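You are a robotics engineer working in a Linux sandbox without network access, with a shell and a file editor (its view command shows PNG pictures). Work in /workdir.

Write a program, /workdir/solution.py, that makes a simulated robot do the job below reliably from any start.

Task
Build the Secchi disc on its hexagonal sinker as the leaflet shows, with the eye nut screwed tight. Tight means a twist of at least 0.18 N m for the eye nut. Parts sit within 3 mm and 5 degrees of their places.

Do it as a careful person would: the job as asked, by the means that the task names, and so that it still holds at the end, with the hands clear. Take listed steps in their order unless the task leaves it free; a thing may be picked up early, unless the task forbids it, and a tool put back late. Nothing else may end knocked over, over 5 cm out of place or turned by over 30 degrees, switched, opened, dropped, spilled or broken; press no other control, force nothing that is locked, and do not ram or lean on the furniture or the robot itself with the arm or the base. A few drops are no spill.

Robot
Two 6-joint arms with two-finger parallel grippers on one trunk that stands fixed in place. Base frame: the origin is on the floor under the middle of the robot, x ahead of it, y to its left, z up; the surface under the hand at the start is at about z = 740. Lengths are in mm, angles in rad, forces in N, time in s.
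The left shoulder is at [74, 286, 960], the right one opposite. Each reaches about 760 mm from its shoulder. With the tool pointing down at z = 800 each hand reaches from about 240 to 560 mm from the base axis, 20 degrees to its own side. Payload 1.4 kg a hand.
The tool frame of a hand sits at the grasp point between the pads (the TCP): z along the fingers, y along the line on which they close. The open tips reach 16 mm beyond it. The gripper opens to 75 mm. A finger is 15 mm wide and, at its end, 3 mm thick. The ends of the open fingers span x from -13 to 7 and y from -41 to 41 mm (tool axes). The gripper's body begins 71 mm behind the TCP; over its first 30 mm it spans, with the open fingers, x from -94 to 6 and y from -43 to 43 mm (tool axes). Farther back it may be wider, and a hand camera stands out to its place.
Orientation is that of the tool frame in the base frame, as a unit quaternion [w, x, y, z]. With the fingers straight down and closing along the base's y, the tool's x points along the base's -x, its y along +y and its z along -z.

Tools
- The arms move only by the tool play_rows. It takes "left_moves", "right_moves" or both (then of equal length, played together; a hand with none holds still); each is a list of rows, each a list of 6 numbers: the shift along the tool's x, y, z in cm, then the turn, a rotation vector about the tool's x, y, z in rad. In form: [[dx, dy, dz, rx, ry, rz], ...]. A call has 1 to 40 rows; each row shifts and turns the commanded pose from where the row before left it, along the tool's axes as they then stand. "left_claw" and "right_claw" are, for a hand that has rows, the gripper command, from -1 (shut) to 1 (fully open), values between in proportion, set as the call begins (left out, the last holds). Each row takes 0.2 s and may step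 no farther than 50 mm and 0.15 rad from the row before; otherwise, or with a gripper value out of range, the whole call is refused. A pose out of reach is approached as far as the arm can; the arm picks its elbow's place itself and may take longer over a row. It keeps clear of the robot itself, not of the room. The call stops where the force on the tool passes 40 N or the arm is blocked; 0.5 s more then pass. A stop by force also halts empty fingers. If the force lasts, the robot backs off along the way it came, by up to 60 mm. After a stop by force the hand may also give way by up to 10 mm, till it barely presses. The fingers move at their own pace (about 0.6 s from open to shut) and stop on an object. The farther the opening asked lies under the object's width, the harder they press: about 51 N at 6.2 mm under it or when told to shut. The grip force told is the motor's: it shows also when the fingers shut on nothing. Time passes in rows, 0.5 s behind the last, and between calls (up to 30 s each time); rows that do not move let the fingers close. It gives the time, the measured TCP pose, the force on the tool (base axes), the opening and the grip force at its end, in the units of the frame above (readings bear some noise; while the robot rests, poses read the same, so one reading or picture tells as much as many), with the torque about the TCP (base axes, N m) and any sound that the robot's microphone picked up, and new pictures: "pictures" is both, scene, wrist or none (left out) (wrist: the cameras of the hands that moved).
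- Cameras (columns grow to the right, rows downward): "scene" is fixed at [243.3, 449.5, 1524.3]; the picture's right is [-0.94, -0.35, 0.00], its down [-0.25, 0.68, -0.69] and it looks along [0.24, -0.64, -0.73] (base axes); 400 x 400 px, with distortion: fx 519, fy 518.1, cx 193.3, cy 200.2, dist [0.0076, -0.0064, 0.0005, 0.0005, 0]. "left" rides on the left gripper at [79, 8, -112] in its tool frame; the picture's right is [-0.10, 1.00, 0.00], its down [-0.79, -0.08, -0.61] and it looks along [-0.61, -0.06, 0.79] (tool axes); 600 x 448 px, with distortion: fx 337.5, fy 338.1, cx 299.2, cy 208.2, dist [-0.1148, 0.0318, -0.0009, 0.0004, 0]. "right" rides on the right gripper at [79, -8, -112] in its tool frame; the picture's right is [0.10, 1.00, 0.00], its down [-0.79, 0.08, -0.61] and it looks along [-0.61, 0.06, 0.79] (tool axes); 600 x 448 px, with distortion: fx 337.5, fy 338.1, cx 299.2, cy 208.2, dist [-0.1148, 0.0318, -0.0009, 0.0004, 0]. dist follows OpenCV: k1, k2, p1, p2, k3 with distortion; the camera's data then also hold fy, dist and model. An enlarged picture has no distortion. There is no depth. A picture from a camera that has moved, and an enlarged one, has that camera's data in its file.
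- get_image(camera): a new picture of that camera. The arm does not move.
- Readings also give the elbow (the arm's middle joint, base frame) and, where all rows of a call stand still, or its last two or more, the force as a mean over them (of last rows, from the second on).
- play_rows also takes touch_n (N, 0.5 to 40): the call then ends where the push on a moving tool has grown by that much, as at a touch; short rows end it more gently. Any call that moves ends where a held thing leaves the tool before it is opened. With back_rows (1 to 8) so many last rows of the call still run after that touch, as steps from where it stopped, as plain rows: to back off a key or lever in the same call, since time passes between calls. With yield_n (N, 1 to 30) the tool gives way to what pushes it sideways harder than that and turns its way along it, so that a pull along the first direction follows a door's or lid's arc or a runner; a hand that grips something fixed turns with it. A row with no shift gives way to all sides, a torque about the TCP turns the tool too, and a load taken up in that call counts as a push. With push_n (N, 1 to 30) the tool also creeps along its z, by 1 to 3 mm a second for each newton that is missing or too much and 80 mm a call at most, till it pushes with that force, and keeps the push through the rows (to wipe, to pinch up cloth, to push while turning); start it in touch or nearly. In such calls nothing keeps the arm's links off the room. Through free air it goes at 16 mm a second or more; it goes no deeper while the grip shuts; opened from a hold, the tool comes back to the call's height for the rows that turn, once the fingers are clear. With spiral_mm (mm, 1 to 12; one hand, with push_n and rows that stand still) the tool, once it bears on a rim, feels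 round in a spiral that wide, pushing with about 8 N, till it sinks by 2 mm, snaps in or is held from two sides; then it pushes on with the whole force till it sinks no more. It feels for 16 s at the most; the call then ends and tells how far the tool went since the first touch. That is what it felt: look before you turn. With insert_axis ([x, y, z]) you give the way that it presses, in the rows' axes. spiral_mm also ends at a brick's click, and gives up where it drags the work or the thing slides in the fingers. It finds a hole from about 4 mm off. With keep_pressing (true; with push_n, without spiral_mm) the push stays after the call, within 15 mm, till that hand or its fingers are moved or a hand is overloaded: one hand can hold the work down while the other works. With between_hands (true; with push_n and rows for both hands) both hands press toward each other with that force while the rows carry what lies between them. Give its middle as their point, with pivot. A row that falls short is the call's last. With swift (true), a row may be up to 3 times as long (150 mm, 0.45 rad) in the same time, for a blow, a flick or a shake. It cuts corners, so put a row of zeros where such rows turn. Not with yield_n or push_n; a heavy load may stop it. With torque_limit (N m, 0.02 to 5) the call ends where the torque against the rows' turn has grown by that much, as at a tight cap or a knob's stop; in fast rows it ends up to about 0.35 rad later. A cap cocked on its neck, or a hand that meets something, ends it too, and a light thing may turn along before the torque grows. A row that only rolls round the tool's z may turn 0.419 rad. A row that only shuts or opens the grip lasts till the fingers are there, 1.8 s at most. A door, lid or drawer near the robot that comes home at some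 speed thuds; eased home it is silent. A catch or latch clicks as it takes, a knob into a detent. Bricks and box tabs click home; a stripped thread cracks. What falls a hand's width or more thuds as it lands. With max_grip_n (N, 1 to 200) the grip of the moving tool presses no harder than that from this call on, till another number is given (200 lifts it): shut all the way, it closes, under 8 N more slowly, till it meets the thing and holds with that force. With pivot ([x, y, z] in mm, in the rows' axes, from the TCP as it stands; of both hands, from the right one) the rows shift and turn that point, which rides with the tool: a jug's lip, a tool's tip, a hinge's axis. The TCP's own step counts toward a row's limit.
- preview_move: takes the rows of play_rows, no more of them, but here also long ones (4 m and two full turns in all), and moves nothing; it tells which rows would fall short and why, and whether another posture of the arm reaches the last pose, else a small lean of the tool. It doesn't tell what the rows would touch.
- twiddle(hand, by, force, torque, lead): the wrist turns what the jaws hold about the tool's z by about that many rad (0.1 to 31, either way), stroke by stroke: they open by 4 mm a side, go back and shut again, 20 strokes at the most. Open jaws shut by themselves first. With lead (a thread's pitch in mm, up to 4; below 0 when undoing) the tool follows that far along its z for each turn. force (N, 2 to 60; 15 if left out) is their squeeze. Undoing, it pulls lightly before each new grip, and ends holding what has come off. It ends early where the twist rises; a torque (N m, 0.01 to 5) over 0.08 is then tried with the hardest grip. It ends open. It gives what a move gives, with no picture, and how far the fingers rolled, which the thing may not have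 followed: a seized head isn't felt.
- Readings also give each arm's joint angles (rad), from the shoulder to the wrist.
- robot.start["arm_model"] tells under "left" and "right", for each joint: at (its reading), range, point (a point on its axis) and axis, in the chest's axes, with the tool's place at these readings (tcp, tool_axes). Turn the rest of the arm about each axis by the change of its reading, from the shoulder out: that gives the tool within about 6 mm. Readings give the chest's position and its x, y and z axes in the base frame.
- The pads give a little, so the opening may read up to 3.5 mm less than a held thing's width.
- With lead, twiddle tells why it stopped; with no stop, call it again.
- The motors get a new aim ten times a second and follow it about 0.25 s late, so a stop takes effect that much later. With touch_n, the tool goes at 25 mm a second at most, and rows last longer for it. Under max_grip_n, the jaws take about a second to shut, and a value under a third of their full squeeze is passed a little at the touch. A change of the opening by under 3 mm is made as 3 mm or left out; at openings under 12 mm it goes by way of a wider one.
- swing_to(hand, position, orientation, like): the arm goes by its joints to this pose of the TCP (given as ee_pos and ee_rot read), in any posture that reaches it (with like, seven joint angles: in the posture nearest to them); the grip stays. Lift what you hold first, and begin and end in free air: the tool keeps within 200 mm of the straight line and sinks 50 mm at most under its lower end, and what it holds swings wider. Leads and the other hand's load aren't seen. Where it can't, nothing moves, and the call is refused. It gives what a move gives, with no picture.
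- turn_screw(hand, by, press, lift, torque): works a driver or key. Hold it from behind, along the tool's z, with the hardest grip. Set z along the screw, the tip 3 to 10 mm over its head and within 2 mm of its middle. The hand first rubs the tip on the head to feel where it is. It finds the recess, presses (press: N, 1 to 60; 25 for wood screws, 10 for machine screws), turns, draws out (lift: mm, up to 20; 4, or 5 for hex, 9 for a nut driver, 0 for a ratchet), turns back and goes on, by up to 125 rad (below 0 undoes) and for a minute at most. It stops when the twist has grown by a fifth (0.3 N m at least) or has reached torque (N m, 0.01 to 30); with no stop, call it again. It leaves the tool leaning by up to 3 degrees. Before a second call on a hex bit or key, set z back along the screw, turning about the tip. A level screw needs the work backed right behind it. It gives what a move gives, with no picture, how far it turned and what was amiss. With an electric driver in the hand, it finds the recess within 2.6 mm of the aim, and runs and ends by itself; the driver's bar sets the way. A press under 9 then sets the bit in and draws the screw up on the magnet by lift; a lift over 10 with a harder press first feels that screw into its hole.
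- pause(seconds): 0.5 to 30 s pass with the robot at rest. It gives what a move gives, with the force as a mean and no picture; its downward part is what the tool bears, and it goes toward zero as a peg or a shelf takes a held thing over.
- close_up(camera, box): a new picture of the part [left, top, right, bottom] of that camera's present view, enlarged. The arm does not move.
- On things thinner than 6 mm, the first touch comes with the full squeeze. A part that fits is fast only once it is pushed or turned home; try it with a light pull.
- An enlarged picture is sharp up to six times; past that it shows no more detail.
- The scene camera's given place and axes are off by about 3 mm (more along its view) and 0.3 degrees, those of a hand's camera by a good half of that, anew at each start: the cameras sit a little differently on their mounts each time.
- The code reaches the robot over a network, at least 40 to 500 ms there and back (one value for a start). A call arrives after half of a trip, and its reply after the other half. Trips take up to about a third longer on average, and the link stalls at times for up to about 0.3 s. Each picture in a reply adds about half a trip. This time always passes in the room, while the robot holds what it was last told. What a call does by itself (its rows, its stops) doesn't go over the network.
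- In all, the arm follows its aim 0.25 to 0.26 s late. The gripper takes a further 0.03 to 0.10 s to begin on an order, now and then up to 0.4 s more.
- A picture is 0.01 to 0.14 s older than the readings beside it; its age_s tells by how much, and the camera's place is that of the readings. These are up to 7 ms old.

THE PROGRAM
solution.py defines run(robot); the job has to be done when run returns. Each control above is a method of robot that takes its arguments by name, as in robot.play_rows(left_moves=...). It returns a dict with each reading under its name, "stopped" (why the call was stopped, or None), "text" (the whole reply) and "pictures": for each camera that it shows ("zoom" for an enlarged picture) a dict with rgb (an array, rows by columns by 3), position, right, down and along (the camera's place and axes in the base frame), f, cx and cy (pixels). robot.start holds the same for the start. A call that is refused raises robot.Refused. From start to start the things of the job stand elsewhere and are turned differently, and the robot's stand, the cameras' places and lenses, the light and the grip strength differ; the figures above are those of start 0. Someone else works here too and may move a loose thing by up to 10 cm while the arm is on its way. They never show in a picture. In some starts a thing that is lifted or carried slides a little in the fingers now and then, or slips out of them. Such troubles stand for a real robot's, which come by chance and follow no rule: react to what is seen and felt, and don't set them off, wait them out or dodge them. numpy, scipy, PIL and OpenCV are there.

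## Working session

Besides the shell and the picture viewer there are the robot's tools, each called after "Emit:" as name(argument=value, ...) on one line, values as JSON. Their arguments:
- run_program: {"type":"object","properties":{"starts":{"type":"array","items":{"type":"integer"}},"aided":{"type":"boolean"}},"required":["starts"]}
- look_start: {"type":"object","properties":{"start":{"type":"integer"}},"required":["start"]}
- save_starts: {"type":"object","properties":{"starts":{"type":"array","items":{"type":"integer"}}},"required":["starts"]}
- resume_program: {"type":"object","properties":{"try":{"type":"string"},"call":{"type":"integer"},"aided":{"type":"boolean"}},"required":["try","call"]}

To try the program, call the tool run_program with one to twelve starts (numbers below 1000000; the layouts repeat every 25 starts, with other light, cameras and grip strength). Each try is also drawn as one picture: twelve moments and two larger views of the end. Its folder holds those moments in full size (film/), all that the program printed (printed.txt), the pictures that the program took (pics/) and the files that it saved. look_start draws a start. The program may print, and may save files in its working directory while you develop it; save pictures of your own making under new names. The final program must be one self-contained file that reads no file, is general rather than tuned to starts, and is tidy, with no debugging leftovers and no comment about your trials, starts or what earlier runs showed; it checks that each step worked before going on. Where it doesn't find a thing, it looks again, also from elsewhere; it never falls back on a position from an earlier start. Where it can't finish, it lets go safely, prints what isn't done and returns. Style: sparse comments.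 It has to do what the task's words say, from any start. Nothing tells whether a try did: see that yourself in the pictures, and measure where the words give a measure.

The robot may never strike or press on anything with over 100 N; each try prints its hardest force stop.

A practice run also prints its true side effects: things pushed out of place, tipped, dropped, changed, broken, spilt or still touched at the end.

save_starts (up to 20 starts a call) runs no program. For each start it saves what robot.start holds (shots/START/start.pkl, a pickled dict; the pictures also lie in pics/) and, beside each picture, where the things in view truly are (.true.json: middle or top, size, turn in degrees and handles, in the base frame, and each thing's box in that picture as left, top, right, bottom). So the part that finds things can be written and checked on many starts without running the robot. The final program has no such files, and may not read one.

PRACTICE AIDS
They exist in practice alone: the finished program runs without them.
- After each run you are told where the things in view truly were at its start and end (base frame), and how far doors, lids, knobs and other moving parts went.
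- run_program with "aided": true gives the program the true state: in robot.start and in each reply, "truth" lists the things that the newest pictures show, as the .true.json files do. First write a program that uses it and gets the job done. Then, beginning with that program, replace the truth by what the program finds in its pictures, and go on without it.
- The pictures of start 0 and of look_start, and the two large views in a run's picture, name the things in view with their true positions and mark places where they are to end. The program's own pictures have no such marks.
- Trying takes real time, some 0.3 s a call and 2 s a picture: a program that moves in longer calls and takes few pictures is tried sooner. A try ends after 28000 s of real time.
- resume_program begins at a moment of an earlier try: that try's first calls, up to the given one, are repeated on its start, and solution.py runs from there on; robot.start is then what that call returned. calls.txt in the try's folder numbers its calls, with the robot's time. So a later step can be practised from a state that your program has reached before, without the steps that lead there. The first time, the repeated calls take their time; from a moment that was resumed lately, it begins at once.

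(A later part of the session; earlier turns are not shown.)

```bash
cd /workdir && grep -v '\] \(down\|turn\|cal\|travel\|tighten\)' runs/018_start125/printed.txt | cut -c1-190 | head -150
```

```text
[0] mount right [-0.09 -0.89  0.76] 0.92
[1] mount left [-0.13  0.67  2.09] 0.86
[6] spot cushion [-42.2  -94.86   0.  ] (0.88, array([-38.95, -99.48,   3.76]), array([-0.01,  0.  ,  1.  ]))
[7] spot cushion [-61.97  79.07   0.  ] (0.98, array([-59.47,  76.44,   4.53]), array([-0.01,  0.01,  1.  ]))
[8] spot collar [   8.74 -240.71   -8.  ] (0.94, array([  12.54, -251.93,   -3.92]), array([ 0.03, -0.01,  1.  ]))
[9] spot eye nut [ -38.25 -156.13    0.  ] (0.72, array([ -45.21, -158.04,    8.33]), array([-0.74,  0.63, -0.24]))
[17] STEP [] board [492.0, -70.0, 757.0] -90.0 cpu 7
[17] grasp cushion right 40.1 [-63.57  74.22  18.62] -0.05 0.51 48.0
[21] measure cushion 1.0 96 [-59.66  75.85   4.16] [-0.  0.  1.] 0.0 ERR [ 57.3 769.8   0.2] yaw -78.0 tilt 0
[21] grasp cushion right 41.9 [-63.7   73.58  18.26] -0.06 0.5 48.0
[25] measure cushion 1.0 95 [-59.56  76.03   3.86] [-0.  0.  1.] 0.0 ERR [ 57.4 770.   -0.1] yaw -78.0 tilt 0
[29] measure cushion 1.0 95 [-59.48  76.42   3.84] [-0. -0.  1.] 0.0 ERR [ 57.5 770.4  -0.2] yaw -78.0 tilt 0
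[30] gap 30.9 17.4 [-0.48 -0.39  0.56] [-1.3 -0.8  0.1]
[32] held cushion 0.94 [ 3.46  0.45 13.87] [-0.49 -0.01 -0.87] 30.9 [-62.1   75.6   43.72] ERR [ 55.9 769.6   1.7] yaw -78.0 tilt 1
[36] held cushion 0.97 [ 3.06  0.34 14.24] [-0.5  -0.   -0.87] 30.9 [ -0.89   1.23 107.5 ] ERR [ 56.1 770.2   1.5] yaw -86.0 tilt 1
[40] held cushion 0.98 [ 3.06  0.13 14.67] [-0.5  -0.   -0.87] 30.9 [ 0.3   0.77 95.94] ERR [ 56.3 769.8   0.9] yaw -86.0 tilt 1
[50] held cushion 0.95 [ 3.07 -0.46 14.2 ] [-0.49 -0.   -0.87] 30.9 [-0.21  0.45 94.9 ] ERR [ 56.8 770.5   1.9] yaw -86.0 tilt 1
[59] held cushion 0.97 [ 3.08  0.23 14.17] [-0.5  -0.   -0.87] 30.9 [-0.14  1.04 91.08] ERR [ 55.9 771.    1.1] yaw -86.0 tilt 1
[59] try (0, 0) [-0.12  1.04 87.08]
[64] held cushion 0.97 [ 2.98  0.43 14.24] [-0.5  -0.   -0.87] 30.9 [-1.44 -0.68 93.73] ERR [ 56.6 770.3   1.7] yaw -86.0 tilt 1
[71] held cushion 0.97 [ 2.82  0.56 14.33] [-0.5  -0.   -0.87] 30.9 [-1.44 -0.04 86.19] ERR [ 56.6 771.    1.2] yaw -86.0 tilt 1
[71] try (-1.8, 0) [-1.44 -0.01 82.19]
[80] held cushion 0.86 [ 3.5   0.51 13.72] [-0.5  -0.   -0.87] 30.9 [-2.13 -0.8  35.7 ] ERR [ 55.9 770.2   1.7] yaw -86.0 tilt 1
[86] measure cushion 0.96 96 [-0.26  0.36 34.43] [-0.02 -0.    1.  ] -8.5 ERR [ 57.7 770.4   0.4] yaw -86.0 tilt 0
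[86] STEP ['cushion'] board [550.0, 700.0, 859.0] -90.0 cpu 9
[86] grasp cushion right 40.1 [ -43.55 -100.22   17.86] -0.02 0.5 48.0
[90] measure cushion 1.0 95 [-39.18 -97.94   4.64] [-0.01  0.    1.  ] 0.0 ERR [-0.2  0.1  0.6] yaw 125.0 tilt 0
[90] grasp cushion right 42.0 [-43.79 -98.72  18.73] -0.02 0.51 48.0
[94] measure cushion 1.0 95 [-39.23 -97.93   4.41] [-0. -0.  1.] 0.0 ERR [-0.2  0.1  0.4] yaw 125.0 tilt 0
[100] measure cushion 0.97 95 [-38.67 -97.42   4.06] [-0.01 -0.    1.  ] 0.0 ERR [0.3 0.6 0.1] yaw 125.0 tilt 0
[101] gap 31.7 19.1 [-0.77 -1.29 -0.39] [0.3 0.6 0.1]
[103] held cushion 0.94 [ 1.42 -0.43 14.89] [-0.5  -0.01 -0.87] 31.7 [-40.47 -99.12  45.27] ERR [ 0.5 -0.1  0.3] yaw 125.0 tilt 0
[113] measure cushion 0.95 95 [-166.48 -103.94   -4.29] [-0.01  0.    1.  ] 5.4 ERR [-108.5  666.1  -38.3] yaw -86.0 tilt 0
[113] STEP ['cushion'] board [550.0, 700.0, 859.0] -90.0 cpu 10
[113] grasp disc right 37.1 [ -5.2  205.64  39.3 ] -0.03 0.75 42.0
[116] measure disc 0.76 133 [ -0.03 210.23  28.08] [0.   0.01 1.  ] 0.1 ERR [ 58.  770.2  -0.4] yaw -90.0 tilt 0
[116] grasp disc right 38.0 [ -5.21 205.92  38.91] -0.03 0.75 42.0
[120] measure disc 0.75 152 [  0.08 210.35  28.15] [0.   0.01 1.  ] 0.0 ERR [ 58.1 770.3  -0.4] yaw -90.0 tilt 0
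[126] measure disc 0.77 150 [  0.48 209.42  28.01] [0.   0.01 1.  ] -0.1 ERR [ 58.5 769.4  -0.5] yaw -90.0 tilt 0
[127] gap 27.3 50.8 [-0.14  0.88 -0.56] [-1.8 -2.1  0.7]
[129] held disc 0.78 [ 2.82  0.52 11.65] [-0.68  0.   -0.73] 27.3 [-11.82 199.65  46.81] ERR [ 58.  770.5   1.3] yaw -90.0 tilt 4
[133] held disc 0.77 [ 2.77  0.31 12.22] [-0.69  0.   -0.73] 27.3 [ -8.04  -2.07 103.7 ] ERR [ 57.8 770.9   2.2] yaw -90.0 tilt 3
[140] held disc 0.75 [ 2.22  0.92 11.5 ] [-0.69  0.   -0.73] 27.3 [ -0.32   0.3  105.04] ERR [ 57.7 771.3   1.5] yaw -90.0 tilt 0
[149] held disc 0.75 [ 2.4   0.34 11.75] [-0.69  0.   -0.73] 27.3 [  2.93   0.76 100.8 ] ERR [ 57.  770.8   1.3] yaw -90.0 tilt 1
[149] try (0, 0) [ 3.08  0.78 88.3 ]
[160] held disc 0.79 [ 2.64  0.69 11.79] [-0.69  0.   -0.73] 27.3 [ -2.08  -1.04 102.42] ERR [ 57.9 771.    1.9] yaw -90.0 tilt 0
[168] held disc 0.76 [ 2.51  0.4  11.51] [-0.69  0.   -0.72] 27.3 [  1.67  -0.14 101.11] ERR [ 56.7 770.9   1.6] yaw -90.0 tilt 1
[168] try (-1.8, 0) [ 1.84 -0.09 88.61]
[179] held disc 0.78 [ 2.16  0.83 11.69] [-0.69  0.   -0.72] 27.3 [  1.77   1.68 103.11] ERR [ 57.8 771.7   1.6] yaw -90.0 tilt 0
[187] held disc 0.78 [ 2.62  1.03 12.01] [-0.69  0.   -0.72] 27.3 [  3.47   1.76 100.53] ERR [ 57.5 771.8   1. ] yaw -90.0 tilt 1
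[187] try (1.8, 0) [ 3.57  1.76 88.03]
[198] held disc 0.78 [ 2.52  0.71 11.77] [-0.69  0.   -0.72] 27.3 [ -0.64   1.39 104.56] ERR [ 57.4 771.4   2.1] yaw -90.0 tilt 0
[207] held disc 0.78 [ 2.43  0.7  11.69] [-0.7   0.   -0.72] 27.3 [  2.31   2.4  100.74] ERR [ 57.3 771.4   1.2] yaw -90.0 tilt 1
[207] try (0, 1.7) [ 2.43  2.39 88.24]
[220] held disc 0.79 [ 2.66  0.58 11.51] [-0.7   0.   -0.72] 27.3 [  0.93  -1.47 103.56] ERR [ 56.9 771.5   2.1] yaw -90.0 tilt 0
[228] held disc 0.78 [ 2.33  0.73 11.3 ] [-0.7   0.   -0.72] 27.3 [  4.25  -0.85 101.11] ERR [ 57.3 771.2   1.6] yaw -90.0 tilt 1
[228] try (0, -1.7) [ 4.45 -0.81 88.61]
[241] held disc 0.81 [ 2.32  0.89 11.34] [-0.7   0.   -0.72] 27.3 [ -2.55  -2.15 102.91] ERR [ 57.4 771.9   1.4] yaw -90.0 tilt 0
[249] held disc 0.78 [ 2.73  0.62 11.68] [-0.7   0.   -0.72] 27.3 [  0.35  -1.56 100.99] ERR [ 57.4 771.5   1.5] yaw -90.0 tilt 1
[249] try (-3.5, 0) [ 0.53 -1.49 88.49]
[259] held disc 0.78 [ 2.37  1.29 11.57] [-0.7   0.   -0.71] 27.3 [  2.75   2.9  102.79] ERR [ 57.7 771.9   2.3] yaw -90.0 tilt 0
[267] held disc 0.8 [ 2.13  1.06 11.83] [-0.7   0.   -0.71] 27.3 [  5.62   2.9  100.96] ERR [ 57.6 770.9   1.5] yaw -90.0 tilt 1
[267] try (3.5, 0) [ 5.74  2.93 88.46]
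[277] held disc 0.82 [ 2.44  1.07 11.54] [-0.7  -0.   -0.71] 27.3 [ -0.46   3.21 103.27] ERR [ 57.5 771.2   1.8] yaw -90.0 tilt 1
[285] held disc 0.81 [ 2.24  0.94 12.19] [-0.7   0.   -0.71] 27.3 [  3.47   3.9  100.89] ERR [ 57.5 770.9   1.4] yaw -90.0 tilt 1
[285] try (2, 2.5) [ 3.62  3.9  88.39]
[296] held disc 0.83 [ 2.2   1.24 11.67] [-0.71  0.   -0.71] 27.3 [ -0.17  -3.49 103.25] ERR [ 56.8 771.5   1.8] yaw -90.0 tilt 0
[304] held disc 0.81 [ 2.56  0.82 11.82] [-0.71  0.   -0.71] 27.3 [  3.89  -2.59 100.85] ERR [ 56.9 771.4   1.4] yaw -90.0 tilt 1
[304] try (-2, -2.5) [ 4.08 -2.53 88.35]
[314] held disc 0.78 [ 2.2   0.77 11.69] [-0.71  0.   -0.71] 27.3 [  3.13  -0.74 102.37] ERR [ 58.1 771.3   1.9] yaw -90.0 tilt 0
[322] held disc 0.82 [ 2.22  0.77 11.65] [-0.71  0.   -0.71] 27.3 [  5.85  -0.13 100.97] ERR [ 56.9 770.9   1.5] yaw -90.0 tilt 1
[322] try (2, -2.5) [ 5.98 -0.09 88.47]
[333] held disc 0.81 [ 2.24  0.84 11.99] [-0.71 -0.   -0.71] 27.3 [ -3.03   1.12 103.07] ERR [ 58.  771.1   1.6] yaw -90.0 tilt 0
[341] held disc 0.77 [ 2.13  0.81 11.36] [-0.71  0.   -0.7 ] 27.3 [ -0.23   1.13 100.9 ] ERR [ 56.8 771.1   1.4] yaw -90.0 tilt 1
[341] try (-2, 2.5) [-0.07  1.14 88.4 ]
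[342] TROUBLE the disc does not find the stud
[365] measure disc 0.31 149 [-162.45   95.59    7.46] [-0.    0.01  1.  ] 1.4 ERR [ 73.6 778.6  -2. ] yaw -89.0 tilt 3
[365] STEP ['cushion'] board [550.0, 700.0, 859.0] -90.0 cpu 18
[371] spot disc [-133.55  167.47   -8.  ] (0.08, array([-155.97,  138.23,    5.15]), array([0.03, 0.01, 1.  ]))
[372] on stud disc 0.15 [-0.05 -0.07 49.76]
[374] gone cushion ERR [  0.5 -34.9  -0.3] yaw 130.0 tilt 0
[375] spot disc [-217.78   82.83   -8.  ] (0.62, array([-179.4 ,  124.69,    8.09]), array([-0.05,  0.07,  1.  ]))
[376] spot cushion [-169.15  -69.12   -8.  ] (0.98, array([-168.01,  -68.02,   -3.36]), array([-0.01, -0.02,  1.  ]))
[376] grasp disc right 40.0 [-182.93  122.03   20.07] 0.08 0.48 42.0
[380] measure disc 0.76 128 [-180.45  123.33    9.83] [-0.05  0.    1.  ] 1.5 ERR [ 55.7 806.3   0.3] yaw -89.0 tilt 3
[380] grasp disc right 41.4 [-183.91  119.77   21.6 ] 0.1 0.53 42.0
[384] measure disc 0.8 131 [-180.42  123.11   10.17] [-0.05  0.    1.  ] 1.4 ERR [-1.3  1.1  0.7] yaw -89.0 tilt 3
[390] measure disc 0.81 132 [-180.57  123.28   10.02] [-0.05  0.    1.  ] 1.4 ERR [-1.5  1.3  0.5] yaw -89.0 tilt 3
[391] gap 26.5 51.1 [ 0.3   0.33 -0.79] [-0.8 -1.4  1.3]
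[393] held disc 0.87 [ 1.38  0.74 12.17] [-0.46 -0.01 -0.89] 26.5 [-188.29  117.13   43.98] ERR [ 55.8 807.1   1.5] yaw -90.0 tilt 2
[398] held disc 0.84 [ 1.53  0.71 12.2 ] [-0.47 -0.01 -0.89] 26.5 [ -3.44  -3.95 113.44] ERR [ 55.5 807.    1.9] yaw -91.0 tilt 2
[412] held disc 0.85 [ 1.32  0.98 12.36] [-0.46 -0.   -0.89] 26.5 [  0.83   0.57 104.72] ERR [ 55.8 807.6   2.2] yaw -90.0 tilt 0
[415] held disc 0.81 [ 1.53  0.64 12.05] [-0.47 -0.   -0.88] 26.5 [  0.15  -0.13 103.49] ERR [ 55.2 806.9   2. ] yaw -90.0 tilt 0
[420] held disc 0.82 [ 1.35  0.68 12.08] [-0.47 -0.   -0.89] 26.5 [-0.73  0.37 95.01] ERR [ 55.3 806.4   1.5] yaw -90.0 tilt 1
[420] try (0, 0) [-0.8   0.41 82.51]
[429] held disc 0.84 [ 1.19  0.47 11.9 ] [-0.46 -0.01 -0.89] 26.5 [-0.01 -0.15 51.99] ERR [ 56.  805.8   1.5] yaw -90.0 tilt 0
[435] measure disc 0.85 174 [-0.09  0.2  52.52] [-0.01  0.    1.  ] 0.0 ERR [ 55.9 806.2   2. ] yaw -90.0 tilt 0
[435] STEP ['cushion', 'disc'] board [550.0, 700.0, 859.0] -90.0 cpu 23
[435] grasp cushion right 39.9 [-172.45  -69.86   10.68] 0.09 0.52 48.0
[439] measure cushion 0.99 96 [-168.56  -68.43   -4.04] [-0.01 -0.    1.  ] -0.0 ERR [-111.6  737.6  -38. ] yaw -86.0 tilt 0
[439] grasp cushion right 41.8 [-172.99  -70.01   10.04] 0.09 0.51 48.0
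[444] measure cushion 0.98 96 [-168.5   -68.51   -4.26] [-0.01 -0.    1.  ] -0.0 ERR [-111.5  737.5  -38.3] yaw -86.0 tilt 0
[448] measure cushion 0.99 96 [-168.57  -68.32   -4.36] [-0.01 -0.    1.  ] -0.0 ERR [-111.6  737.7  -38.4] yaw -86.0 tilt 0
[449] gap 30.9 18.0 [ 1.09 -0.28  0.01] [0.2 0.4 0.5]
[451] held cushion 0.91 [ 4.3   0.41 13.39] [-0.5  -0.   -0.87] 30.9 [-170.28  -69.08   39.43] ERR [-113.3  736.9    5.4] yaw -86.0 tilt 0
[455] held cushion 0.99 [ 5.01  0.01 11.99] [-0.51 -0.   -0.86] 30.9 [  0.79  -2.23 111.98] ERR [ 53.8 804.8   2. ] yaw 127.0 tilt 1
[460] held cushion 0.99 [ 5.51  0.3  11.63] [-0.51 -0.01 -0.86] 30.9 [-0.61  0.13 94.83] ERR [-3.6 -0.9  1.8] yaw 127.0 tilt 1
[468] held cushion 0.98 [ 5.17  0.99 11.44] [-0.51 -0.01 -0.86] 30.9 [ 0.4   1.11 92.25] ERR [-3.6  0.1  1.3] yaw 128.0 tilt 1
[468] try (0, 0) [ 0.38  1.11 88.25]
[473] held cushion 0.96 [ 5.3   0.05 11.82] [-0.51 -0.01 -0.86] 30.9 [-1.23 -0.89 95.29] ERR [ 53.8 804.1   2.3] yaw 128.0 tilt 1
[482] held cushion 0.98 [ 5.2   0.42 11.59] [-0.52 -0.01 -0.86] 30.9 [-1.61  0.05 91.24] ERR [ 53.4 806.    1.2] yaw 127.0 tilt 1
[482] try (-1.8, 0) [-1.6   0.02 87.24]
[497] held cushion 0.98 [ 5.35  0.28 11.75] [-0.52 -0.01 -0.86] 30.9 [ 0.28 -0.03 93.29] ERR [ 53.3 805.    1.3] yaw 128.0 tilt 1
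[504] held cushion 0.99 [ 5.23  0.35 11.74] [-0.52 -0.01 -0.86] 30.9 [ 1.59  0.26 94.83] ERR [ 53.6 804.3   1.8] yaw 128.0 tilt 1
[512] held cushion 1.0 [ 5.18  0.51 11.6 ] [-0.52 -0.01 -0.86] 30.9 [ 2.79  1.25 92.38] ERR [ 52.8 805.2   1.4] yaw 127.0 tilt 2
[512] try (1.8, 0) [ 2.82  1.26 88.38]
[518] held cushion 0.99 [ 5.53  0.01 11.48] [-0.52 -0.01 -0.85] 30.9 [-0.71  0.3  94.48] ERR [ 53.3 804.3   1.5] yaw 127.0 tilt 1
[521] held cushion 0.98 [ 5.54  0.15 11.16] [-0.52 -0.01 -0.86] 30.9 [-1.18  1.19 94.56] ERR [ 52.8 804.2   1.6] yaw 127.0 tilt 1
[529] held cushion 0.99 [ 5.49  0.7  11.76] [-0.52 -0.01 -0.85] 30.9 [ 0.27  1.99 92.16] ERR [ 53.3 805.    1.2] yaw 127.0 tilt 1
[529] try (0, 1.7) [ 0.27  1.99 88.16]
[534] held cushion 0.97 [ 5.46  0.56 11.83] [-0.52 -0.01 -0.85] 30.9 [ 1.05 -2.21 96.24] ERR [-3.9 -0.2  1.2] yaw 127.0 tilt 1
[543] held cushion 0.98 [ 4.85  0.43 11.49] [-0.52 -0.01 -0.85] 30.9 [ 1.52 -1.34 91.97] ERR [-3.5 -0.3  1. ] yaw 127.0 tilt 1
[543] try (0, -1.7) [ 1.53 -1.33 87.97]
[548] held cushion 0.97 [ 5.32  0.35 11.59] [-0.53 -0.01 -0.85] 30.9 [-2.88 -1.87 94.25] ERR [ 53.1 805.1   1.3] yaw 127.0 tilt 1
[556] held cushion 0.98 [ 5.26  0.31 11.37] [-0.52 -0.01 -0.85] 30.9 [-3.36 -0.97 95.48] ERR [ 53.6 805.    1.5] yaw 127.0 tilt 1
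[563] held cushion 0.98 [ 5.13  0.22 11.65] [-0.52 -0.01 -0.85] 30.9 [-3.85 -0.71 84.9 ] ERR [ 53.2 805.3   0.9] yaw 127.0 tilt 1
[563] try (-3.5, 0) [-3.87 -0.69 80.9 ]
[568] held cushion 0.94 [ 4.97  0.8  11.51] [-0.52 -0.   -0.85] 30.9 [-3.46 -0.34 63.2 ] ERR [ 53.5 805.7   1.2] yaw 127.0 tilt 1
[574] measure cushion 0.98 95 [-0.53  0.18 62.81] [-0.02 -0.01  1.  ] -1.9 ERR [-0.5  1.2  0.8] yaw 123.0 tilt 0
[574] STEP ['cushion', 'disc', 'cushion'] board [493.0, -105.0, 757.0] -90.0 cpu 28
[574] grasp collar right 39.9 [   8.64 -250.51    9.84] -0.11 0.47 44.0
[578] measure collar 0.97 81 [   9.32 -229.27   -2.52] [0.02 0.01 1.  ] -0.0 ERR [-0.7  0.7  1.5] yaw 39.0 tilt 0
[578] grasp collar right 35.9 [   8.44 -226.17   11.26] -1.03 0.35 44.0
[581] measure collar 0.81 98 [  10.39 -230.05   -3.36] [0.01 0.01 1.  ] 0.0 ERR [ 0.4 -0.   0.6] yaw 39.0 tilt 0
[581] grasp collar right 36.8 [   9.5  -226.87   10.72] -1.03 0.36 44.0
[585] measure collar 0.8 98 [  10.53 -230.39   -3.8 ] [0.01 0.02 1.  ] 0.0 ERR [ 0.5 -0.4  0.2] yaw 39.0 tilt 0
[589] measure collar 0.78 98 [  10.57 -229.79   -3.66] [-0.    0.02  1.  ] 0.1 ERR [0.6 0.2 0.3] yaw 39.0 tilt 0
[590] gap 27.8 29.6 [ 1.05 -1.05 -0.29] [-1.5 -0.2 -0.7]
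[592] held collar 1.0 [ 2.55  0.56 13.46] [-0.36 -0.01 -0.93] 27.8 [   6.97 -229.69   33.27] ERR [-0.  -0.7  0.3] yaw 38.0 tilt 1
[596] held collar 0.97 [ 3.88  0.51 12.77] [-0.35  0.   -0.94] 27.8 [ -1.44  -3.68 106.1 ] ERR [-1.4  0.3  1.1] yaw 125.0 tilt 0
[603] held collar 0.91 [ 3.89  0.28 12.04] [-0.33 -0.01 -0.94] 27.8 [-0.7   0.11 95.99] ERR [-1.7  0.1  1. ] yaw 126.0 tilt 1
[608] held collar 0.98 [ 3.97  0.18 11.72] [-0.33 -0.02 -0.94] 27.8 [-0.44 -0.01 87.22] ERR [-1.4 -0.   1.2] yaw 126.0 tilt 1
[608] try (0, 0) [-0.44  0.   82.72]
[612] held collar 0.86 [ 4.04  0.46 12.  ] [-0.33 -0.01 -0.94] 27.8 [-0.4   0.01 71.71] ERR [-1.4  0.   0.7] yaw 126.0 tilt 1
[618] measure collar 0.86 98 [-0.06  0.27 71.86] [-0.01 -0.02  1.  ] 87.8 ERR [-1.1  0.3  1.9] yaw 126.0 tilt 0
[618] STEP ['cushion', 'disc', 'cushion', 'collar'] board [493.0, -105.0, 757.0] -90.0 cpu 31
[618] grasp eye nut right 38.2 [ -48.59 -154.94   19.24] -0.67 0.5 49.5
[622] measure eye nut 0.86 142 [ -47.76 -157.22    8.5 ] [-0.73  0.65 -0.22] -130.6 ERR [-2.   0.6  0.9] yaw -130.0 tilt 104
[622] grasp eye nut right 37.5 [ -51.83 -154.93   20.01] -0.67 0.5 49.5
[628] measure eye nut 0.83 144 [ -46.53 -156.98    7.6 ] [-0.73  0.65 -0.22] -130.4 ERR [-0.8  0.8  0. ] yaw -130.0 tilt 104
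```

```bash
cd /workdir && grep -v '\] \(down\|turn\|cal\|travel\|tighten\)' runs/018_start125/printed.txt | cut -c1-170 | sed -n '151,200p'; echo ------; grep -v '\] \(down\|turn\|cal\|travel\|tighten\)' runs/018_start124/printed.txt | cut -c1-150 | grep -v 'measure\|grasp' | head -120
```

```text
[634] measure eye nut 0.89 144 [ -46.84 -156.77    7.78] [-0.73  0.65 -0.22] -130.2 ERR [-1.1  1.   0.2] yaw -130.0 tilt 104
[635] gap 35.6 4.9 [-0.24 -0.15 -0.07] [-1.2 -0.3 -0.1]
[637] held eye nut 0.93 [ 1.34  0.45 13.88] [-0.01 -0.   -1.  ] 35.6 [ -51.5  -157.15   44.83] ERR [-1.   1.3  0.1] yaw -131.0 tilt 27
[637] hang [ 0.78 27.96]
[640] held eye nut 0.71 [-1.84 -3.   10.4 ] [-0.64  0.03  0.76] 35.6 [   1.33 -168.97  125.87] ERR [-13.2  -1.7   3.4] yaw -94.0 tilt 28
[640] hang [139.85  81.73]
[645] held eye nut 0.92 [ 2.54  0.59 14.75] [-0.1 -0.  -1. ] 35.6 [-101.71 -160.89   68.29] ERR [-2.5  1.4  1.4] yaw -95.0 tilt 27
[645] hang [  5.52 -20.09]
[650] held eye nut 0.77 [ 4.96  0.28 15.62] [-0.41  0.    0.91] 35.6 [   4.05 -164.84  120.05] ERR [-10.2   1.5  -1.7] yaw -93.0 tilt 21
[650] hang [155.49  81.5 ]
[655] held eye nut 0.92 [ 2.91  0.92 15.6 ] [ 0.04  0.01 -1.  ] 35.6 [-164.74 -164.18   68.82] ERR [-2.6  2.1  2. ] yaw -96.0 tilt 27
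[655] hang [ -2.37 -28.62]
[660] held eye nut 0.82 [ 0.57 -4.65 13.47] [-0.58 -0.02  0.81] 35.6 [   3.32 -169.47  126.3 ] ERR [-11.5  -2.9   2.4] yaw -94.0 tilt 18
[660] hang [144.54  81.43]
[662] STOPPED stopped in row 39 (right hand): the held thing left the tool; the commanded pose is now the measured one
[662] TROUBLE the right hand was stopped on its way
[663] STEP ['cushion', 'disc', 'cushion', 'collar'] board [493.0, -105.0, 757.0] -90.0 cpu 34
[667] spot eye nut [ -55.41 -166.3     0.  ] (0.76, array([ -58.47, -167.86,   30.16]), array([0.  , 0.01, 1.  ]))
[667] grasp eye nut right 39.8 [ -62.94 -166.86   41.08] -0.12 0.5 49.5
[671] measure eye nut 0.88 143 [ -59.15 -168.17   30.93] [0.01 0.   1.  ] 78.9 ERR [-1.2  0.8 -0.6] yaw -101.0 tilt 0
[671] grasp eye nut right 41.8 [ -63.64 -167.23   41.85] -0.12 0.5 49.5
[675] measure eye nut 0.84 142 [ -59.44 -168.22   30.74] [0.01 0.   1.  ] 78.7 ERR [-1.5  0.8 -0.8] yaw -101.0 tilt 0
[681] measure eye nut 0.87 139 [ -59.94 -168.61   30.93] [-0.01  0.01  1.  ] 78.2 ERR [-1.9  0.4 -0.6] yaw -101.0 tilt 0
[682] gap 35.6 5.2 [-0.23  1.24 -1.98] [ 2.2  0.3 -0.2]
[684] held eye nut 0.9 [-0.16  0.14  9.29] [-0.45  0.   -0.89] 35.6 [ -65.42 -165.71   71.1 ] ERR [-2.3  1.2 -0.4] yaw -101.0 tilt 1
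[684] hang [26.58 27.56]
[686] held eye nut 0.89 [ 0.38 -0.05  9.71] [-0.45  0.   -0.89] 34.8 [ -64.23 -165.94   72.51] ERR [-2.1  1.   0. ] yaw -101.0 tilt 1
[690] held eye nut 0.92 [0.48 0.21 9.66] [-0.45  0.   -0.89] 34.8 [ -2.54  -1.86 135.22] ERR [ 54.4 805.1   0.7] yaw -73.0 tilt 2
[702] held eye nut 0.92 [0.72 0.29 9.49] [-0.45  0.01 -0.89] 34.8 [ -0.6    0.25 121.77] ERR [ 55.4 805.2   1.3] yaw -72.0 tilt 2
[713] held eye nut 0.94 [0.55 0.26 9.7 ] [-0.48 -0.   -0.88] 34.8 [  0.51   0.24 114.92] ERR [ 55.3 805.2   0.4] yaw -72.0 tilt 3
[713] try (0, 0) [-0.39  0.26 83.93]
[719] measure eye nut 0.93 145 [ -0.99   0.22 114.56] [-0.01  0.    1.  ] 108.1 ERR [ 55.1 805.2   1.1] yaw -72.0 tilt 0
[719] STEP ['cushion', 'disc', 'cushion', 'collar', 'eye nut'] board [550.0, 700.0, 859.0] -90.0 cpu 35
[719] sweep right (np.float64(2.3), 0.45, np.float64(1.4810496152249755), np.float64(-0.8589503847750245))
[729] stroke 0 7.3 0.0 ERR [-1.   0.   1.1] yaw -95.0 tilt 0
[739] stroke 1 7.3 -0.02 ERR [0.  1.  1.1] yaw 85.0 tilt 0
[749] stroke 2 7.0 -0.06 ERR [0.  1.  2.1] yaw -95.0 tilt 0
[760] stroke 3 7.3 0.0 ERR [0.  0.  2.1] yaw 85.0 tilt 0
[774] stroke 4 7.3 0.0 ERR [0.  0.  3.1] yaw -94.0 tilt 0
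[785] stroke 5 7.3 -0.01 ERR [0.  0.  4.1] yaw 86.0 tilt 0
[795] stroke 6 7.3 0.0 ERR [0.  0.  4.1] yaw -94.0 tilt 0
[806] stroke 7 7.3 0.02 ERR [0.  0.  5.1] yaw 86.0 tilt 0
[818] stroke 8 7.3 0.0 ERR [0.  0.  6.1] yaw -95.0 tilt 0
[829] stroke 9 7.3 0.0 ERR [0.  1.  6.1] yaw 86.0 tilt 0
[840] stroke 10 7.3 0.03 ERR [0.  0.  7.1] yaw -93.0 tilt 0
[851] stroke 11 7.5 0.0 ERR [0.  0.  7.1] yaw 85.0 tilt 0
[863] stroke 12 7.8 0.01 ERR [0.  0.  8.1] yaw -94.0 tilt 0
[870] END True
------
[0] mount left [-0.45  1.77  1.63] 0.73
[1] mount right [0.46 0.15 0.34] 0.9
[6] spot cushion [-63.99 -68.38   0.  ] (0.87, array([-62.79, -70.58,   4.78]), array([-0.01,  0.01,  1.  ]))
[7] spot cushion [ -13.47 -235.48   -8.  ] (0.76, array([ -10.11, -240.75,   -5.04]), array([-0.01,  0.  ,  1.  ]))
[8] spot collar [ -58.06 -127.67    0.  ] (0.99, array([ -55.88, -130.72,    3.46]), array([-0.01,  0.01,  1.  ]))
[9] spot eye nut [   1.23 -127.67    0.  ] (0.87, array([  14.17, -125.68,    7.84]), array([ 0.7 ,  0.67, -0.24]))
[17] STEP [] board [492.0, 30.0, 757.0] -90.0 cpu 7
[33] gap 31.1 16.1 [ 1.37 -0.72 -0.1 ] [ 3.9  1.9 -0.1]
[35] held cushion 0.97 [ 3.14  0.5  14.14] [-0.5  -0.   -0.87] 31.1 [-66.44 -73.07  42.92] ERR [-2.4 -0.1  1.9] yaw -151.0 tilt 1
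[39] held cushion 0.99 [ 2.38  0.93 14.15] [-0.5  -0.   -0.87] 31.1 [  0.16  -0.29 110.89] ERR [-0.8 -0.3  0.9] yaw -149.0 tilt 1
[53] held cushion 1.0 [ 2.67  0.38 13.71] [-0.5  -0.   -0.87] 31.1 [-1.56 -0.61 92.26] ERR [-0.6  0.4  1.3] yaw -149.0 tilt 1
[57] held cushion 0.99 [ 2.59  0.35 13.88] [-0.5  -0.   -0.87] 31.1 [-0.15  0.34 96.17] ERR [-0.2  0.3  1.2] yaw -149.0 tilt 1
[67] held cushion 0.97 [ 3.02  1.9  13.66] [-0.5  -0.   -0.87] 31.1 [-0.72  1.29 89.43] ERR [-1.7  1.3  0.4] yaw -149.0 tilt 1
[67] try (0, 0) [-0.7   1.3  85.43]
[76] held cushion 0.99 [ 2.73  0.16 14.03] [-0.5  -0.01 -0.87] 31.1 [-0.33 -1.22 96.25] ERR [-0.3  0.8  1.3] yaw -149.0 tilt 1
[84] held cushion 0.99 [ 2.98  0.16 13.92] [-0.5  -0.   -0.87] 31.1 [-1.5  -1.65 94.78] ERR [-0.5  0.4  0.8] yaw -149.0 tilt 1
[89] held cushion 1.0 [ 2.66  0.37 13.79] [-0.5  -0.   -0.87] 31.1 [-1.22  0.2  86.26] ERR [-0.2  1.2  1.3] yaw -149.0 tilt 1
[89] try (-1.8, 0) [-1.21  0.21 82.26]
[99] held cushion 0.78 [ 2.93  1.72 12.69] [-0.5  -0.   -0.86] 31.1 [-2.39 -0.24 35.38] ERR [-1.4  0.8  1.4] yaw -149.0 tilt 1
[105] STEP ['cushion'] board [492.0, 30.0, 757.0] -90.0 cpu 9
[123] gap 33.6 27.0 [ 0.77 -0.34  0.22] [-1.5 -1.3  0.8]
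[125] held eye nut 0.85 [ 1.75  0.48 11.89] [-0.7   0.31  0.65] 33.6 [   8.41 -125.93   42.97] ERR [0.1 1.5 0.6] yaw 135.0 tilt 105
[135] STEP ['cushion'] board [492.0, 30.0, 757.0] -90.0 cpu 10
[149] gap 26.9 55.3 [ 0.25  0.44 -0.06] [-0.5 -1.5  1. ]
[151] held disc 0.78 [ 2.29 -0.56 12.64] [-0.59 -0.   -0.81] 26.9 [-11.02 212.16  57.93] ERR [-0.1 -0.8  1.4] yaw -90.0 tilt 3
[155] held disc 0.78 [ 2.03 -0.69 12.61] [-0.59 -0.   -0.81] 26.9 [-10.01   5.96 105.5 ] ERR [-0.1  0.   3. ] yaw -91.0 tilt 3
[159] held disc 0.8 [ 1.92 -0.73 12.72] [-0.59 -0.   -0.81] 26.9 [ -0.26  -0.41 104.49] ERR [0.7 0.6 4. ] yaw -91.0 tilt 1
[165] held disc 0.79 [ 1.91 -0.71 12.54] [-0.59 -0.   -0.81] 26.9 [ 0.36  0.05 95.67] ERR [0.4 0.1 3.2] yaw -91.0 tilt 0
[165] try (0, 0) [ 0.35  0.06 83.17]
[178] held disc 0.68 [ 1.75 -0.62 12.41] [-0.6 -0.  -0.8] 26.9 [ 1.12 -0.49 53.31] ERR [ 1.1 -0.5  2.8] yaw -91.0 tilt 0
[184] TROUBLE the disc does not sit on the stud
[185] STEP ['cushion'] board [492.0, 30.0, 757.0] -90.0 cpu 18
[201] gap 27.1 55.1 [ 1.02  0.19 -0.82] [-0.1 -1.4 -0.2]
[203] held disc 0.82 [ 2.12  0.33 11.33] [-0.48 -0.   -0.88] 27.1 [-3.27 -1.5  97.04] ERR [-1.3  0.5  2.5] yaw -91.0 tilt 1
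[206] held disc 0.8 [ 1.79 -0.16 11.25] [-0.48 -0.01 -0.88] 27.1 [ -6.58  -3.73 104.15] ERR [-0.7  0.2  1.7] yaw -90.0 tilt 2
[211] held disc 0.81 [ 2.36  0.38 12.19] [-0.48 -0.   -0.88] 27.1 [ -0.68   0.49 103.48] ERR [-0.7  0.5  2. ] yaw -90.0 tilt 0
[215] held disc 0.79 [ 1.71  0.58 11.36] [-0.48 -0.   -0.88] 27.1 [ -0.23   0.02 103.81] ERR [-1.2  1.   2.3] yaw -90.0 tilt 0
[223] held disc 0.77 [ 1.59 -0.76 11.44] [-0.48 -0.   -0.88] 27.1 [ 0.19 -0.62 93.47] ERR [0.2 0.4 2. ] yaw -90.0 tilt 0
[223] try (0, 0) [ 0.22 -0.63 80.97]
[232] held disc 0.85 [ 1.71  0.06 11.63] [-0.48 -0.   -0.88] 27.1 [-0.28  1.47 51.82] ERR [-1.3  1.5  1.3] yaw -90.0 tilt 0
[238] STEP ['cushion', 'disc'] board [491.0, 30.0, 757.0] -90.0 cpu 21
[254] gap 31.1 16.4 [-0.95 -0.4   0.08] [-5.2 -1.3  3.5]
[256] held cushion 0.91 [ 3.56 -0.27 14.73] [-0.5  -0.   -0.87] 31.1 [ -15.87 -238.4    36.17] ERR [-1.9  0.6  1.2] yaw 60.0 tilt 0
[260] held cushion 0.97 [ 3.77  0.45 12.91] [-0.5  -0.   -0.86] 31.1 [ -3.51  -3.04 112.18] ERR [-2.5 -1.   1.2] yaw 142.0 tilt 1
[267] held cushion 1.0 [ 4.07  0.33 12.51] [-0.51 -0.   -0.86] 31.1 [-0.22  0.27 94.48] ERR [-2.2 -0.7  1.5] yaw 142.0 tilt 1
[275] held cushion 0.98 [ 4.24  0.26 12.44] [-0.51 -0.   -0.86] 31.1 [-0.25 -0.51 90.74] ERR [-2.3 -1.5 -0.3] yaw 142.0 tilt 1
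[275] try (0, 0) [-0.25 -0.51 86.74]
[290] held cushion 0.99 [ 4.02  0.14 12.27] [-0.51 -0.   -0.86] 31.1 [-1.73 -1.72 93.65] ERR [-2.7 -0.7  0.6] yaw 142.0 tilt 1
[299] held cushion 0.98 [ 4.19  0.38 12.57] [-0.51 -0.   -0.86] 31.1 [-1.62 -0.   89.42] ERR [-3.6 -0.  -0.6] yaw 142.0 tilt 2
[299] try (-1.8, 0) [-1.62 -0.01 85.42]
[305] held cushion 0.98 [ 3.84  1.07 12.19] [-0.51  0.   -0.86] 31.1 [ 0.98  0.71 95.35] ERR [-3.  -1.3  0.4] yaw 142.0 tilt 1
[314] held cushion 1.0 [ 3.82  0.56 12.24] [-0.51 -0.   -0.86] 31.1 [ 2.08  1.32 91.51] ERR [-2.9 -0.7  0.5] yaw 142.0 tilt 2
[314] try (1.8, 0) [ 2.08  1.35 87.51]
[319] held cushion 1.0 [ 4.36  0.34 12.3 ] [-0.51 -0.   -0.86] 31.1 [-1.34  0.3  94.51] ERR [-2.3 -0.7  1.5] yaw 142.0 tilt 1
[329] held cushion 0.99 [ 4.    0.36 12.26] [-0.51 -0.   -0.86] 31.1 [-0.51  1.72 95.55] ERR [-2.5 -1.3  0.6] yaw 142.0 tilt 1
[338] held cushion 0.98 [ 4.22  0.44 12.1 ] [-0.52  0.   -0.86] 31.1 [-0.62  2.34 91.11] ERR [-2.6 -1.7  0.1] yaw 142.0 tilt 2
[338] try (0, 1.7) [-0.61  2.36 87.11]
[346] held cushion 1.0 [ 3.8   0.21 12.1 ] [-0.51 -0.   -0.86] 31.1 [ 1.51 -1.16 96.02] ERR [-2.5 -1.2  1. ] yaw 142.0 tilt 2
[355] held cushion 0.98 [ 3.81 -1.44 12.22] [-0.51  0.   -0.86] 31.1 [ 1.91 -1.82 91.31] ERR [-1.1 -1.8  0.3] yaw 142.0 tilt 1
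[355] try (0, -1.7) [ 1.93 -1.82 87.31]
[362] held cushion 1.0 [ 4.13  0.34 12.15] [-0.52  0.   -0.86] 31.1 [-4.36 -0.56 95.1 ] ERR [-2.4 -1.6  1.1] yaw 142.0 tilt 1
[367] held cushion 1.0 [ 3.87  0.52 12.09] [-0.52 -0.   -0.86] 31.1 [-2.87 -2.06 95.94] ERR [-1.9 -1.1  0.9] yaw 142.0 tilt 1
[375] held cushion 0.99 [ 4.12  0.63 12.19] [-0.52 -0.   -0.86] 31.1 [-3.22 -1.57 85.67] ERR [-2.2 -1.6  0.7] yaw 142.0 tilt 1
[375] try (-3.5, 0) [-3.23 -1.57 81.67]
[380] held cushion 0.93 [ 3.53  0.55 12.68] [-0.51 -0.   -0.86] 31.1 [-2.76 -0.52 62.6 ] ERR [-2.8 -0.5  0.6] yaw 142.0 tilt 1
[386] STEP ['cushion', 'disc', 'cushion'] board [492.0, 30.0, 757.0] -90.0 cpu 25
[405] gap 27.9 25.5 [ 0.24 -0.83 -0.16] [-2.4 -0.3  1.1]
[407] held collar 0.95 [ 3.36  0.5  13.56] [-0.49 -0.   -0.87] 27.9 [ -62.15 -130.54   42.23] ERR [-0.1  0.5  0.2] yaw -121.0 tilt 1
[411] held collar 0.99 [ 3.16  0.4  14.27] [-0.48 -0.   -0.88] 27.9 [ -1.3    0.84 108.64] ERR [ 0.7  0.8 -0.4] yaw -109.0 tilt 0
[423] held collar 0.99 [ 3.03  0.4  13.91] [-0.48  0.   -0.88] 27.9 [-0.21 -0.53 94.66] ERR [-0.2  0.5 -0.3] yaw -108.0 tilt 1
[429] held collar 0.96 [ 3.17  0.04 13.37] [-0.48 -0.   -0.87] 27.9 [-0.66 -0.34 85.58] ERR [ 0.3 -0.3 -0.4] yaw -108.0 tilt 1
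[429] try (0, 0) [-0.68 -0.34 81.08]
[433] held collar 0.88 [ 3.61  0.55 12.79] [-0.48 -0.   -0.88] 27.9 [-1.32  0.5  71.73] ERR [-0.3  0.5 -0.3] yaw -108.0 tilt 0
[439] STEP ['cushion', 'disc', 'cushion', 'collar'] board [492.0, 30.0, 757.0] -90.0 cpu 27
[458] gap 34.9 0.9 [ 6.4  -2.1   0.11] [-1.9  0.4  3.8]
[460] held eye nut 0.32 [ 1.39 -0.35  4.04] [-0.48  0.14  0.87] 15.8 [ -96.76 -305.84   20.75] ERR [ 3.7 -3.5 23.1] yaw 84.0 tilt 104
[460] TROUBLE the eye nut is not in the fingers as it should be
[461] STEP ['cushion', 'disc', 'cushion', 'collar'] board [492.0, 30.0, 757.0] -90.0 cpu 28
[465] spot eye nut [ -87.1  -294.81   -8.  ] (0.34, array([-101.49, -301.86,   -1.12]), array([-0.96, -0.22, -0.16]))
[468] on stud eye nut 0.21 [ -0.01  -0.7  102.94]
[471] spot eye nut [-106.48 -301.65   -8.  ] (0.8, array([-101.04, -303.92,   -1.29]), array([ 0.97, -0.08, -0.24]))
[498] gap 35.3 3.6 [ 0.38 -3.9  -0.08] [-7.9 -0.2 14.2]
[500] held eye nut 0.2 [ 8.02 11.42 17.25] [-0.77 -0.02  0.64] 6.9 [ -92.97 -292.32   29.95] ERR [ 5.6 12.3 14. ] yaw 6.0 tilt 0
[500] TROUBLE the eye nut is not in the fingers as it should be
[501] STEP ['cushion', 'disc', 'cushion', 'collar'] board [492.0, 30.0, 757.0] -90.0 cpu 29
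[507] on stud eye nut 0.24 [ -0.42   0.06 103.16]
[510] spot eye nut [ -98.4  -311.75   -8.  ] (0.64, array([-108.79, -304.19,   23.48]), array([-0.01, -0.  ,  1.  ]))
[527] gap 35.7 5.4 [0.06 0.39 2.24] [3.7 1.4 0.3]
[529] held eye nut 0.93 [ 2.65 -0.47 13.17] [-0.45  0.   -0.89] 35.7 [-108.53 -303.02   67.26] ERR [0.5 1.8 0.8] yaw 7.0 tilt 1
[529] hang [26.79 28.35]
[531] held eye nut 0.9 [ 3.03 -0.61 12.49] [-0.44  0.   -0.9 ] 34.9 [-108.77 -303.18   67.86] ERR [0.3 1.6 1.4] yaw 6.0 tilt 1
[535] held eye nut 0.93 [ 2.67  0.25 12.2 ] [-0.44  0.   -0.9 ] 34.9 [ -0.2   -3.44 134.57] ERR [-1.2 -0.5  0.1] yaw 122.0 tilt 2
[549] held eye nut 0.93 [ 2.89  0.26 12.21] [-0.44  0.   -0.9 ] 34.9 [ -0.7    0.28 120.79] ERR [-0.7 -0.7  0.3] yaw 123.0 tilt 1
[554] held eye nut 0.92 [ 2.78  0.61 12.14] [-0.41  0.   -0.91] 34.9 [ -1.55  -0.53 114.16] ERR [-1.4 -0.4  0.7] yaw 123.0 tilt 0
[554] try (0, 0) [-0.74 -0.05 83.17]
[560] STEP ['cushion', 'disc', 'cushion', 'collar', 'eye nut'] board [492.0, 30.0, 757.0] -90.0 cpu 31
[560] sweep right (np.float64(2.3000000000000003), 0.55, np.float64(1.7410758680985325), np.float64(-0.5989241319014678))
[569] stroke 0 7.3 0.0 ERR [-0.   0.   1.4] yaw 100.0 tilt 0
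[580] stroke 1 7.1 -0.02 ERR [-0.   0.   1.4] yaw -79.0 tilt 0
[590] stroke 2 7.3 0.0 ERR [-0.   0.   2.4] yaw 100.0 tilt 0
[601] stroke 3 7.3 0.02 ERR [-0.   0.   2.4] yaw -81.0 tilt 0
[621] stroke 4 7.6 0.01 ERR [-0.   0.   3.4] yaw 100.0 tilt 0
[639] stroke 5 7.3 0.0 ERR [-0.   0.   4.4] yaw -80.0 tilt 0
[653] stroke 6 7.3 0.04 ERR [-0.   0.   4.4] yaw 100.0 tilt 0
[668] stroke 7 7.3 0.0 ERR [-0.   0.   5.4] yaw -81.0 tilt 0
[680] stroke 8 7.3 -0.04 ERR [-0.   0.   6.4] yaw 100.0 tilt 0
[696] stroke 9 7.6 0.0 ERR [-0.   0.   6.4] yaw -80.0 tilt 0
[707] stroke 10 7.3 -0.02 ERR [-0.   0.   7.4] yaw 101.0 tilt 0
[720] stroke 11 7.3 0.01 ERR [-0.   0.   7.4] yaw -80.0 tilt 0
[737] stroke 12 8.0 0.08 ERR [-0.   0.   8.4] yaw 102.0 tilt 0
[744] END True
```

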